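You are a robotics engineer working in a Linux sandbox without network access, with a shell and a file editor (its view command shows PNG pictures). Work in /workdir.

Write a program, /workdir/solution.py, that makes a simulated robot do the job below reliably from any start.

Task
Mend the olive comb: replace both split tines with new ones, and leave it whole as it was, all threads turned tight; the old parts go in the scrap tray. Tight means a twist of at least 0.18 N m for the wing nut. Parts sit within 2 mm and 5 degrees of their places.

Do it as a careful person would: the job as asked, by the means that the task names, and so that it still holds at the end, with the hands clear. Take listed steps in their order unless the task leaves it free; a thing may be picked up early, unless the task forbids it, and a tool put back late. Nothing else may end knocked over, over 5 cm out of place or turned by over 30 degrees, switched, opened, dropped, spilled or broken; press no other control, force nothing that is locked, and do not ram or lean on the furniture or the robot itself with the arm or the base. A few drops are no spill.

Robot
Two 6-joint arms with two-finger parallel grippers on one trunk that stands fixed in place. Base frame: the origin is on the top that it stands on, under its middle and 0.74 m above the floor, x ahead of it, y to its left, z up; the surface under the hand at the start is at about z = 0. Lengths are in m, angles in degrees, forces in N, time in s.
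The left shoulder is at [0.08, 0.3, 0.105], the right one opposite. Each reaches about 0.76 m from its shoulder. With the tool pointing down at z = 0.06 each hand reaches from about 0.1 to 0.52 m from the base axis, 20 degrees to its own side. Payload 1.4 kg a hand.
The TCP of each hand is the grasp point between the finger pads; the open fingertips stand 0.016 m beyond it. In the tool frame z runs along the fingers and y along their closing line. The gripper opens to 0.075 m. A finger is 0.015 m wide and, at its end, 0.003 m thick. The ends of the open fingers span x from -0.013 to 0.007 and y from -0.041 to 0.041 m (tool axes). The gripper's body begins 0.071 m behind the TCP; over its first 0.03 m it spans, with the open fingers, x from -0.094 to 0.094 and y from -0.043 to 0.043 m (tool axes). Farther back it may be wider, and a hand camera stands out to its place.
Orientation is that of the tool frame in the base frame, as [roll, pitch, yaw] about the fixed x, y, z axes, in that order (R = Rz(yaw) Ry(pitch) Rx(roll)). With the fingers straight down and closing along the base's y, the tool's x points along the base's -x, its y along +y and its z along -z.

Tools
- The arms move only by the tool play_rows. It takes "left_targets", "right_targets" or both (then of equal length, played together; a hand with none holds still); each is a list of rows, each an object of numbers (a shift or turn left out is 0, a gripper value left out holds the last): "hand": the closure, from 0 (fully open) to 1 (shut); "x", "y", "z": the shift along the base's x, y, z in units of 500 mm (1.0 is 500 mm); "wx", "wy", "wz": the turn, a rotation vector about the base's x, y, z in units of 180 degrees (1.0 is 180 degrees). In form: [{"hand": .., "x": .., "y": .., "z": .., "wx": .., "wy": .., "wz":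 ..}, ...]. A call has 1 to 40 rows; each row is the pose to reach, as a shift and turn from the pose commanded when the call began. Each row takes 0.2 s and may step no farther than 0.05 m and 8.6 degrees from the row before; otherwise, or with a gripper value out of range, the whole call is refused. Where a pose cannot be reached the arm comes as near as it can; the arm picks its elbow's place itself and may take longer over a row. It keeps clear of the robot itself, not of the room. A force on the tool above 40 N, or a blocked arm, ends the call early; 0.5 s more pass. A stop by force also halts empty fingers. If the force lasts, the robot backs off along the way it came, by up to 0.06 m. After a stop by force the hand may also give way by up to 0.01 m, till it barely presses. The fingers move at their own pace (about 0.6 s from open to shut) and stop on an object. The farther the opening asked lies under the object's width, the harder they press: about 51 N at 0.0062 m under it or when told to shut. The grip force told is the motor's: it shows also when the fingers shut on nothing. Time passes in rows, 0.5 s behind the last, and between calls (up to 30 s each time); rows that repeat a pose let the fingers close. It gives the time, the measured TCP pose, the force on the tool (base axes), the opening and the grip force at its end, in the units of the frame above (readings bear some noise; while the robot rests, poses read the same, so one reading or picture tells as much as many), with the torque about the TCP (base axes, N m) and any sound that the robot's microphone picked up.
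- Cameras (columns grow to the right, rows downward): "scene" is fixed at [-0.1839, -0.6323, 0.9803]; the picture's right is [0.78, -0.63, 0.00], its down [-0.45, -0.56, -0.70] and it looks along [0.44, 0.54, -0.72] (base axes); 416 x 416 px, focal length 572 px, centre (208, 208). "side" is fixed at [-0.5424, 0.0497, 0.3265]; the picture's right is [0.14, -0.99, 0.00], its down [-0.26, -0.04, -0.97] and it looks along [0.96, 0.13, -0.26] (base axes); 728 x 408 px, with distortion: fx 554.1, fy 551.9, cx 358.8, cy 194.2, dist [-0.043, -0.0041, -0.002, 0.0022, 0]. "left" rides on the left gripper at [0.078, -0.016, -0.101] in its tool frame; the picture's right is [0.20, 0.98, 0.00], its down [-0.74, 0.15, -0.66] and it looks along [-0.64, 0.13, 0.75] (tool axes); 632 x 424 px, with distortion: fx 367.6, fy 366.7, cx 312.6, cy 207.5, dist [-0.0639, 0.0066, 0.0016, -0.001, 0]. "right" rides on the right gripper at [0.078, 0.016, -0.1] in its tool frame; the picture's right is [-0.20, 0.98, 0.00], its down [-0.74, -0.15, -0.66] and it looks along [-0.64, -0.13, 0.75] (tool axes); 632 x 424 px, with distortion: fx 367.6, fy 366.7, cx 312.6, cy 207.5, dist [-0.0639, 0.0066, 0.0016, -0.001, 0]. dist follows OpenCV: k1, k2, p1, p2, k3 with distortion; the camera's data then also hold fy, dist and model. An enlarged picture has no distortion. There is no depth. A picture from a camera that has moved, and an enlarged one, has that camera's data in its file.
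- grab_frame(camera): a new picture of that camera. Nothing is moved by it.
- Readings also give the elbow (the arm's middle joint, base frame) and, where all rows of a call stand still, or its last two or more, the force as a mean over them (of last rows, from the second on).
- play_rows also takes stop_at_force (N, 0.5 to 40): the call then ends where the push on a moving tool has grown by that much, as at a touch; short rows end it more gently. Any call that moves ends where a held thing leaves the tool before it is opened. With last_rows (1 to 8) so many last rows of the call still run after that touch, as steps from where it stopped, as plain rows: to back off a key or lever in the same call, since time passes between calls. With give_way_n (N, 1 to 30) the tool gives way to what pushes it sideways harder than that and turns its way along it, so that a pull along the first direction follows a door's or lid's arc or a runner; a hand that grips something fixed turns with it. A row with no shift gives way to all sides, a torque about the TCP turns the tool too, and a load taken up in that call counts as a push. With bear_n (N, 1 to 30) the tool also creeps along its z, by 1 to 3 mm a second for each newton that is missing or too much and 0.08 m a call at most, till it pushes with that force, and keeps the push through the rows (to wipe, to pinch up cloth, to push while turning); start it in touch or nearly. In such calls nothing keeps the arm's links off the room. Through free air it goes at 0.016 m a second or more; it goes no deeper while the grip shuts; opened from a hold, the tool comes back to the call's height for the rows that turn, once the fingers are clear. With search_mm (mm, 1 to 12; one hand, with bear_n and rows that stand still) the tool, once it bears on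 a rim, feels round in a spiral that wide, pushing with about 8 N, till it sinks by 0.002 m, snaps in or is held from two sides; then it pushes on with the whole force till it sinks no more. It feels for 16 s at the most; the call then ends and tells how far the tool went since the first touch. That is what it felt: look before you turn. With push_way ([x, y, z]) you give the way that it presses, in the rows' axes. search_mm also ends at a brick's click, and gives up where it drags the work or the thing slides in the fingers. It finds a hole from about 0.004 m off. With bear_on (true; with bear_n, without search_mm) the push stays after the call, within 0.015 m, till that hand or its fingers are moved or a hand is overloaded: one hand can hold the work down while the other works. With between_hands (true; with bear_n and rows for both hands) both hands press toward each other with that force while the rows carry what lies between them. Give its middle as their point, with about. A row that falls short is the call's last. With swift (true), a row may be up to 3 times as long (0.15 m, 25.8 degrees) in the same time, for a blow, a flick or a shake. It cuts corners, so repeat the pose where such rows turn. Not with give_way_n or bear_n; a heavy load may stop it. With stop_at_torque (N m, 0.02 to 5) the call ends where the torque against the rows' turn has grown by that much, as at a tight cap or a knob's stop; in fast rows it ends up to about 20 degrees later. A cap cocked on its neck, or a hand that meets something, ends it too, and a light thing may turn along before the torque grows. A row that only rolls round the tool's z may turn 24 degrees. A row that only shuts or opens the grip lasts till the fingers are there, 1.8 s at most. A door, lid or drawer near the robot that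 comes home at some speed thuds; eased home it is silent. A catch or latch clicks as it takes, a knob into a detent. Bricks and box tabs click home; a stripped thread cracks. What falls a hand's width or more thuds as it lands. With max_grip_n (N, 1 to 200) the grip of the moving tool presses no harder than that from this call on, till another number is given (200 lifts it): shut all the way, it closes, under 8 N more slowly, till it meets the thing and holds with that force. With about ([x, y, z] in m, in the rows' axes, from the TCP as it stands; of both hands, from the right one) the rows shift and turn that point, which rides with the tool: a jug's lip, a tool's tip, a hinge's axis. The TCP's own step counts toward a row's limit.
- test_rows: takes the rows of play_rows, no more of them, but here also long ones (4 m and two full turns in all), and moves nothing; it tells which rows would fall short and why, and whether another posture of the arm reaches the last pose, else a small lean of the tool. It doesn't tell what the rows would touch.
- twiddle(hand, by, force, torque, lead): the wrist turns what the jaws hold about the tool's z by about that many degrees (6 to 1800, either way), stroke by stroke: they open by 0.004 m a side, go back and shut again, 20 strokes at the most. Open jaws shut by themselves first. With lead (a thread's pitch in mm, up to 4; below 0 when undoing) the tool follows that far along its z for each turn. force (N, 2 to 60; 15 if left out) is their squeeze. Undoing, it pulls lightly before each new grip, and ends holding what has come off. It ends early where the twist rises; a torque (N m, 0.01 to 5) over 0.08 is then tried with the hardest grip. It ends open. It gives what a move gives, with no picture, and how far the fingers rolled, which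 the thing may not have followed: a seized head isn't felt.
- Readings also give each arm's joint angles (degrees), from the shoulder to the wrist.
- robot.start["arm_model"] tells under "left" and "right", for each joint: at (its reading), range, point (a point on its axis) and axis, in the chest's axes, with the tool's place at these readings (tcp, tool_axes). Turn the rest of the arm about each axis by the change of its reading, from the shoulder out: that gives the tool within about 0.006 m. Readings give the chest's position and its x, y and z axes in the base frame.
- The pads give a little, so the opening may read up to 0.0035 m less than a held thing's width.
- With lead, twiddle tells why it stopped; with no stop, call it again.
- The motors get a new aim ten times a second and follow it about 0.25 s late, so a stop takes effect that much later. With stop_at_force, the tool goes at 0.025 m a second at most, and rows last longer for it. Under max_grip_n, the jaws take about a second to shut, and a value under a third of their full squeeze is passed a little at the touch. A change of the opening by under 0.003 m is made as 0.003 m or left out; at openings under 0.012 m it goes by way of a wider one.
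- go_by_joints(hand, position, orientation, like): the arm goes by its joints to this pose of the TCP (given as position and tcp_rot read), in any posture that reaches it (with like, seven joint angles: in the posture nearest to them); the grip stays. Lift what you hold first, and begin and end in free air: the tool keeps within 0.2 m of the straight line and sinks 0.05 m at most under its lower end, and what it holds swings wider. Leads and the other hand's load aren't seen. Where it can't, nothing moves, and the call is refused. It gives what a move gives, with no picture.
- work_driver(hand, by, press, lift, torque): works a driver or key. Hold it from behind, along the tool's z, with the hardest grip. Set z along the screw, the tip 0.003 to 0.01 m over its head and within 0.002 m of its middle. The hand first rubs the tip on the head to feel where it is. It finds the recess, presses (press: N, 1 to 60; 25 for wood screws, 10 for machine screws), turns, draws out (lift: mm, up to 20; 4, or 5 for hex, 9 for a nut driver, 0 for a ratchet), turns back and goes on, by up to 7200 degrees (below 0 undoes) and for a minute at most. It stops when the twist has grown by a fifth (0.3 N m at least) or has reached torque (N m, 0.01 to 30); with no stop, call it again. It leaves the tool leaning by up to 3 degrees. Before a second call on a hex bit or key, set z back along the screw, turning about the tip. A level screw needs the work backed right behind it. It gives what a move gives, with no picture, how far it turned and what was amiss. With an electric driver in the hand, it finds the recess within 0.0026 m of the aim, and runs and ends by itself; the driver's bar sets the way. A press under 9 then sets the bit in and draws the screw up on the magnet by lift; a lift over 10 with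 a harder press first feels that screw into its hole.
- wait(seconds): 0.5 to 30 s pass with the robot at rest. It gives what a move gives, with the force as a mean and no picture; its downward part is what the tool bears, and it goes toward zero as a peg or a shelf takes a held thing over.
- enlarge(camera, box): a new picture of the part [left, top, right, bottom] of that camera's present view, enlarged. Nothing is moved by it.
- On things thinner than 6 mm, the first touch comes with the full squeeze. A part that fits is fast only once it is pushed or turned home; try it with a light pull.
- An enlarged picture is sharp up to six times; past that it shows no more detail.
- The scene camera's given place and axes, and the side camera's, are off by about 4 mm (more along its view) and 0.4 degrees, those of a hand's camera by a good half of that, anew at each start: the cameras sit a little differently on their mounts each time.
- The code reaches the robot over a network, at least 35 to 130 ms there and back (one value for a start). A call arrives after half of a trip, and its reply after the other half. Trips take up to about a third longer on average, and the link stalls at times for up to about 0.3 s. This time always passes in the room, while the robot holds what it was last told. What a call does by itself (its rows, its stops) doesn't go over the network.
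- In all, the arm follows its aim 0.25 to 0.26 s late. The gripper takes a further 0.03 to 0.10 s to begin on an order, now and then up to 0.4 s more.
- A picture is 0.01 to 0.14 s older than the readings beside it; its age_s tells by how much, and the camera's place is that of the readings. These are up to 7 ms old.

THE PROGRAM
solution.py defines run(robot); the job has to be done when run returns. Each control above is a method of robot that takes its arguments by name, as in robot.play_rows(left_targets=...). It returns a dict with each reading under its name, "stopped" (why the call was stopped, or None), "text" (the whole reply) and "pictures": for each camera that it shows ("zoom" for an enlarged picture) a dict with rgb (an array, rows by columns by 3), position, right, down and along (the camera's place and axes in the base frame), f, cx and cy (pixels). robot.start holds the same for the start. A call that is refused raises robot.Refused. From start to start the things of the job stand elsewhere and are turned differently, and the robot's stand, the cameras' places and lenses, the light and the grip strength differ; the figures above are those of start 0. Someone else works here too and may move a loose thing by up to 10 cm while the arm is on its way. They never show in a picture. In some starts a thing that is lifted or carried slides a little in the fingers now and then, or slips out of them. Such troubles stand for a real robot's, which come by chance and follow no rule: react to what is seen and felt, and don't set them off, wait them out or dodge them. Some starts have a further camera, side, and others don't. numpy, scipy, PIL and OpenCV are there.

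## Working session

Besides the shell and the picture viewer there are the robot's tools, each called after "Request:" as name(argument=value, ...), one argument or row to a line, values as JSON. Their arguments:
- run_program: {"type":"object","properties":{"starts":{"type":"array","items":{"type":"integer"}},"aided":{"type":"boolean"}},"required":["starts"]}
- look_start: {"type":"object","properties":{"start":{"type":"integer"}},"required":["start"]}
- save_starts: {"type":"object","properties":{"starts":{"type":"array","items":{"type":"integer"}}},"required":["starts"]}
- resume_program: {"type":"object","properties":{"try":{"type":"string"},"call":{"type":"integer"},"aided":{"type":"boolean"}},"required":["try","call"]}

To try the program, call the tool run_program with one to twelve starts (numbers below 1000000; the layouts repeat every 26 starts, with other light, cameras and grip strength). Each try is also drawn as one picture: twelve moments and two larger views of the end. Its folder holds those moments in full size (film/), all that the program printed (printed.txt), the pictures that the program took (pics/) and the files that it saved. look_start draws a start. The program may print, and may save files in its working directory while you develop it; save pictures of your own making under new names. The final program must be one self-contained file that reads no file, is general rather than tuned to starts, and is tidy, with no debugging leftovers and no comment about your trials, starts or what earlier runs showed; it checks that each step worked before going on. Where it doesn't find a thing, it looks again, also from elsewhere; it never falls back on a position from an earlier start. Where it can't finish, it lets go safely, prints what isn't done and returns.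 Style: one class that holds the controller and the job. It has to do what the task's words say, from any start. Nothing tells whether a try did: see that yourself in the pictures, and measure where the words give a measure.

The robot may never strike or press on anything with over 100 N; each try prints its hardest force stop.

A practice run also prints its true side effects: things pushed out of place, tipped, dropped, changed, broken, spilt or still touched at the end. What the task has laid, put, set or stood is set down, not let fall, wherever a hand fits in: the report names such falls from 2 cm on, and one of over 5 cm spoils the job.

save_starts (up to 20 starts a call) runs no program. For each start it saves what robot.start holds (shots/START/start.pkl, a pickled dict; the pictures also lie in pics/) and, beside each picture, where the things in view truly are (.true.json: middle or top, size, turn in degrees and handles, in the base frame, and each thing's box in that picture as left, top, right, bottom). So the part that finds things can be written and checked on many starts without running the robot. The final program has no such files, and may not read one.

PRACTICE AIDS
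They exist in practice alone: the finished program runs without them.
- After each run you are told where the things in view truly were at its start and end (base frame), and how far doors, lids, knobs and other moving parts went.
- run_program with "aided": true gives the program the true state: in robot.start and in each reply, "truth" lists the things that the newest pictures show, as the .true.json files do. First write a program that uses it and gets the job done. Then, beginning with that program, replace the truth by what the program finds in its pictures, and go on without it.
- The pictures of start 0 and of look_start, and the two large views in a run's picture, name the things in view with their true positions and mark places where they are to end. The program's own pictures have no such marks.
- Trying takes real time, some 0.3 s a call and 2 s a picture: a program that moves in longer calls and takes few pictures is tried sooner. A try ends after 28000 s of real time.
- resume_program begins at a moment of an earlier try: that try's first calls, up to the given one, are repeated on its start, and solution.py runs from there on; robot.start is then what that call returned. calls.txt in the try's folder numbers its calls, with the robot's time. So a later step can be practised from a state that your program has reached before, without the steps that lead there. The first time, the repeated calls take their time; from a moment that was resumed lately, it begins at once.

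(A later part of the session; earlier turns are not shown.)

View /workdir/v/a.png

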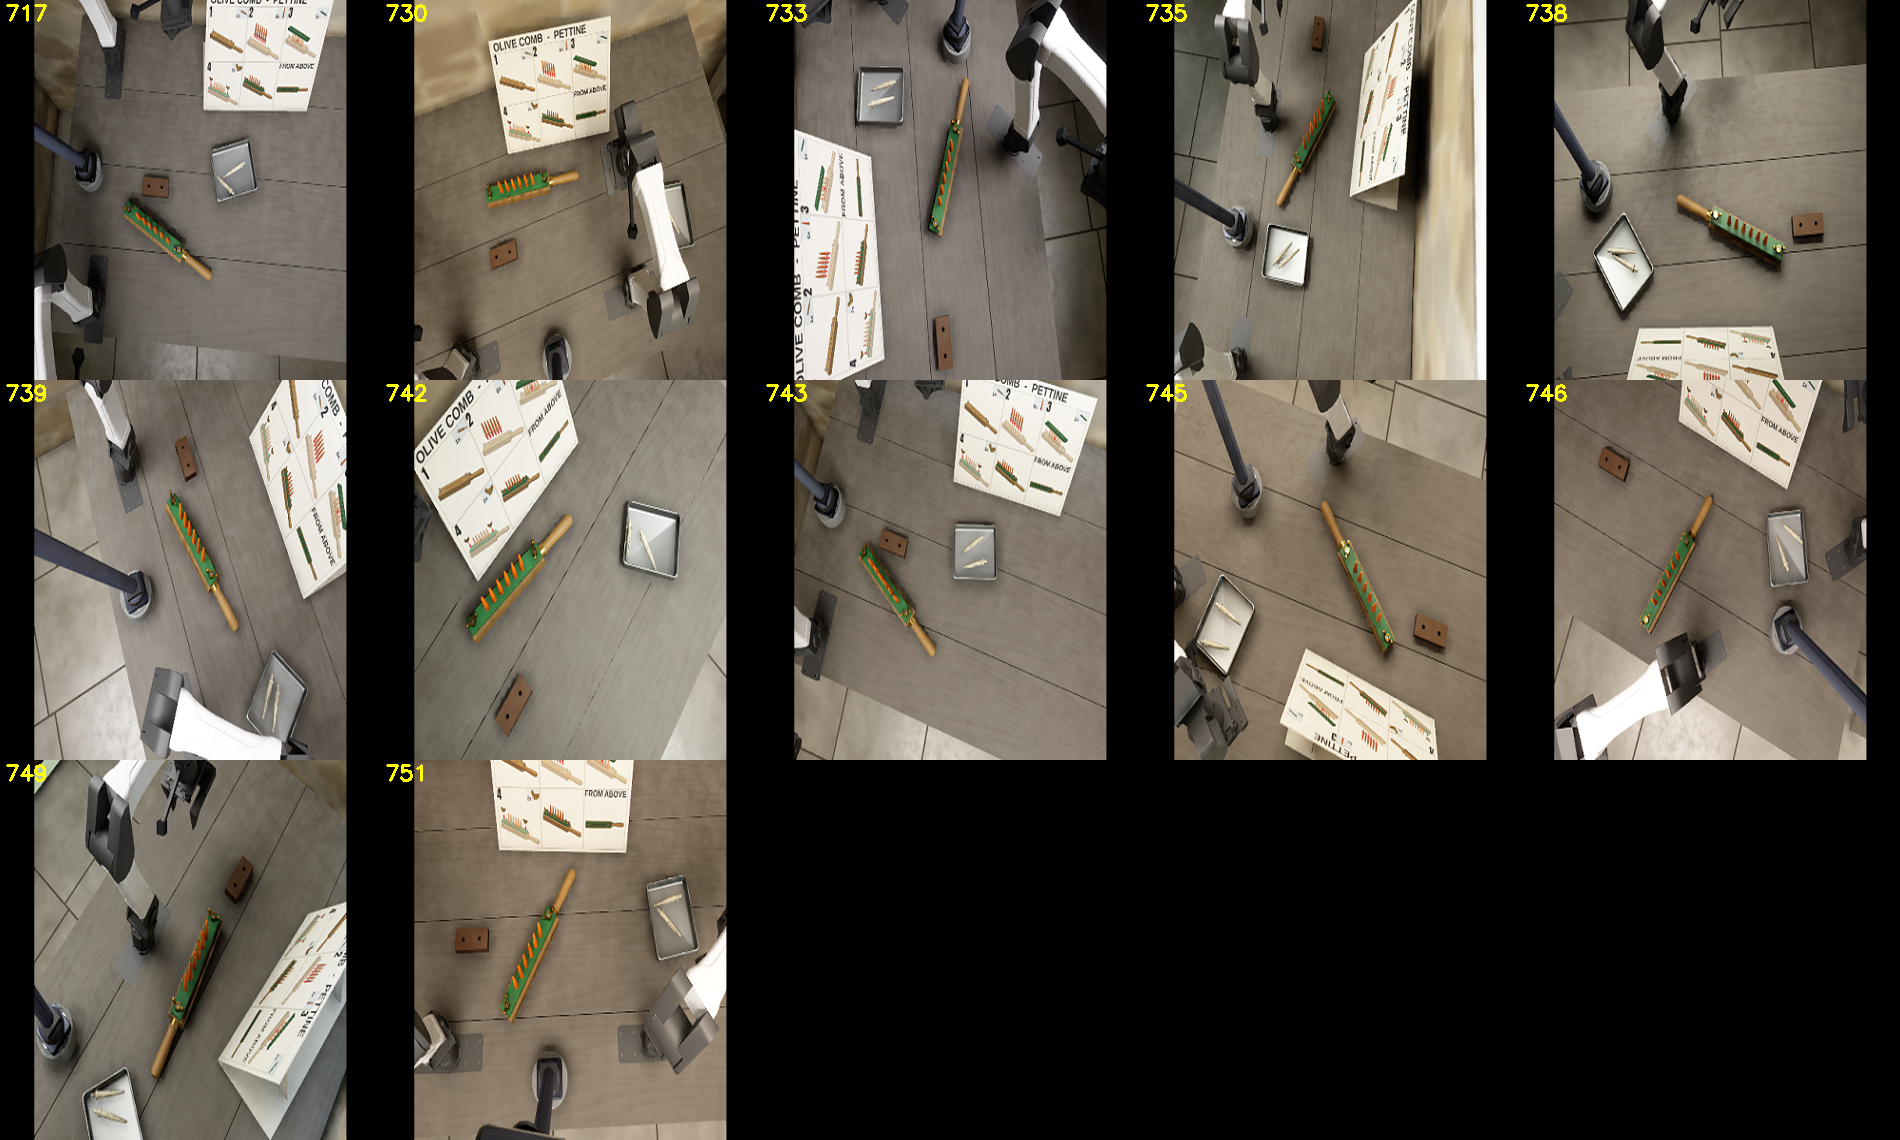

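```bash
cd /workdir; df -h /workdir | tail -1
```

```text
/dev/vda        252G   23G   59G  28% /
```

Request:
run_program(
  starts=[714,792],
)

```text
start 714: the program ran to its end; ended at 890 s after 661 calls; force stops 1, the hardest at 47 N; side effects: none; picture: runs/069_start714/film.png
truly, at the start (base frame, m): olive comb middle [0.386, 0.262, 0.026], turned -162.0 degrees; tine middle [0.499, 0.297, 0.058], turned -162.0 degrees; tine middle [0.594, 0.417, 0.054], turned -135.0 degrees; tine middle [0.453, 0.283, 0.058], turned -162.0 degrees; tine middle [0.43, 0.276, 0.058], turned -162.0 degrees; tine middle [0.559, 0.382, 0.054], turned -135.0 degrees; tine middle [0.384, 0.261, 0.058], turned -162.0 degrees; keeper bar middle [0.442, 0.279, 0.036], turned -162.0 degrees; wing nut middle [0.542, 0.311, 0.053], turned -162.0 degrees; wing nut middle [0.342, 0.247, 0.053], turned -162.0 degrees; split tine middle [0.476, 0.29, 0.058], turned -162.0 degrees; split tine middle [0.407, 0.268, 0.058], turned -162.0 degrees; scrap tray top [0.27, -0.064, 0.004], turned -104.0 degrees; scrap tray middle [0.27, -0.064, 0.014], turned -104.0 degrees; leaflet middle [0.639, 0.031, 0.133], turned -132.0 degrees
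truly, at the end (base frame, m): olive comb middle [0.386, 0.267, 0.026], turned -161.0 degrees; tine middle [0.498, 0.304, 0.058], turned -164.0 degrees; tine middle [0.475, 0.297, 0.058], turned 154.0 degrees; tine middle [0.453, 0.289, 0.058], turned -161.0 degrees; tine middle [0.43, 0.282, 0.058], turned -167.0 degrees; tine middle [0.407, 0.274, 0.058], turned 154.0 degrees; tine middle [0.384, 0.266, 0.058], turned -160.0 degrees; keeper bar middle [0.442, 0.285, 0.036], turned -162.0 degrees; wing nut middle [0.541, 0.319, 0.053], turned -33.0 degrees; wing nut middle [0.341, 0.252, 0.053], turned -155.0 degrees; split tine middle [0.279, -0.064, 0.02], turned 154.0 degrees; split tine middle [0.271, -0.056, 0.01], turned -94.0 degrees; scrap tray top [0.27, -0.064, 0.004], turned -104.0 degrees; scrap tray middle [0.27, -0.064, 0.014], turned -104.0 degrees
Trouble: the comb is not where it was
Trouble: the left arm fell short: stopped in row 1 (left hand): the force on the tool passed its limit at 47 N (the readings are from after the stop); the commanded pose is now the measured one
The comb is mended.

start 792: the program ran to its end; ended at 866 s after 599 calls; force stops 0; side effects: none; picture: runs/069_start792/film.png
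truly, at the start (base frame, m): olive comb middle [0.386, 0.262, 0.026], turned -162.0 degrees; tine middle [0.499, 0.297, 0.058], turned -162.0 degrees; tine middle [0.594, 0.417, 0.054], turned -135.0 degrees; tine middle [0.453, 0.283, 0.058], turned -162.0 degrees; tine middle [0.43, 0.276, 0.058], turned -162.0 degrees; tine middle [0.559, 0.382, 0.054], turned -135.0 degrees; tine middle [0.384, 0.261, 0.058], turned -162.0 degrees; keeper bar middle [0.442, 0.279, 0.036], turned -162.0 degrees; wing nut middle [0.542, 0.311, 0.053], turned -162.0 degrees; wing nut middle [0.342, 0.247, 0.053], turned -162.0 degrees; split tine middle [0.476, 0.29, 0.058], turned -162.0 degrees; split tine middle [0.407, 0.268, 0.058], turned -162.0 degrees; scrap tray top [0.27, -0.064, 0.004], turned -104.0 degrees; scrap tray middle [0.27, -0.064, 0.014], turned -104.0 degrees; leaflet middle [0.639, 0.031, 0.133], turned -132.0 degrees
truly, at the end (base frame, m): olive comb middle [0.395, 0.265, 0.026], turned -162.0 degrees; tine middle [0.507, 0.301, 0.058], turned -162.0 degrees; tine middle [0.484, 0.294, 0.058], turned 139.0 degrees; tine middle [0.462, 0.286, 0.058], turned -163.0 degrees; tine middle [0.439, 0.279, 0.058], turned -166.0 degrees; tine middle [0.416, 0.272, 0.058], turned 152.0 degrees; tine middle [0.393, 0.265, 0.058], turned -160.0 degrees; keeper bar middle [0.45, 0.283, 0.036], turned -163.0 degrees; wing nut middle [0.55, 0.315, 0.053], turned -125.0 degrees; wing nut middle [0.35, 0.251, 0.053], turned -135.0 degrees; split tine middle [0.266, -0.088, 0.01], turned -96.0 degrees; split tine middle [0.28, -0.053, 0.01], turned -102.0 degrees; scrap tray top [0.27, -0.065, 0.004], turned -104.0 degrees; scrap tray middle [0.27, -0.065, 0.014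], turned -104.0 degrees
The comb is mended.
```

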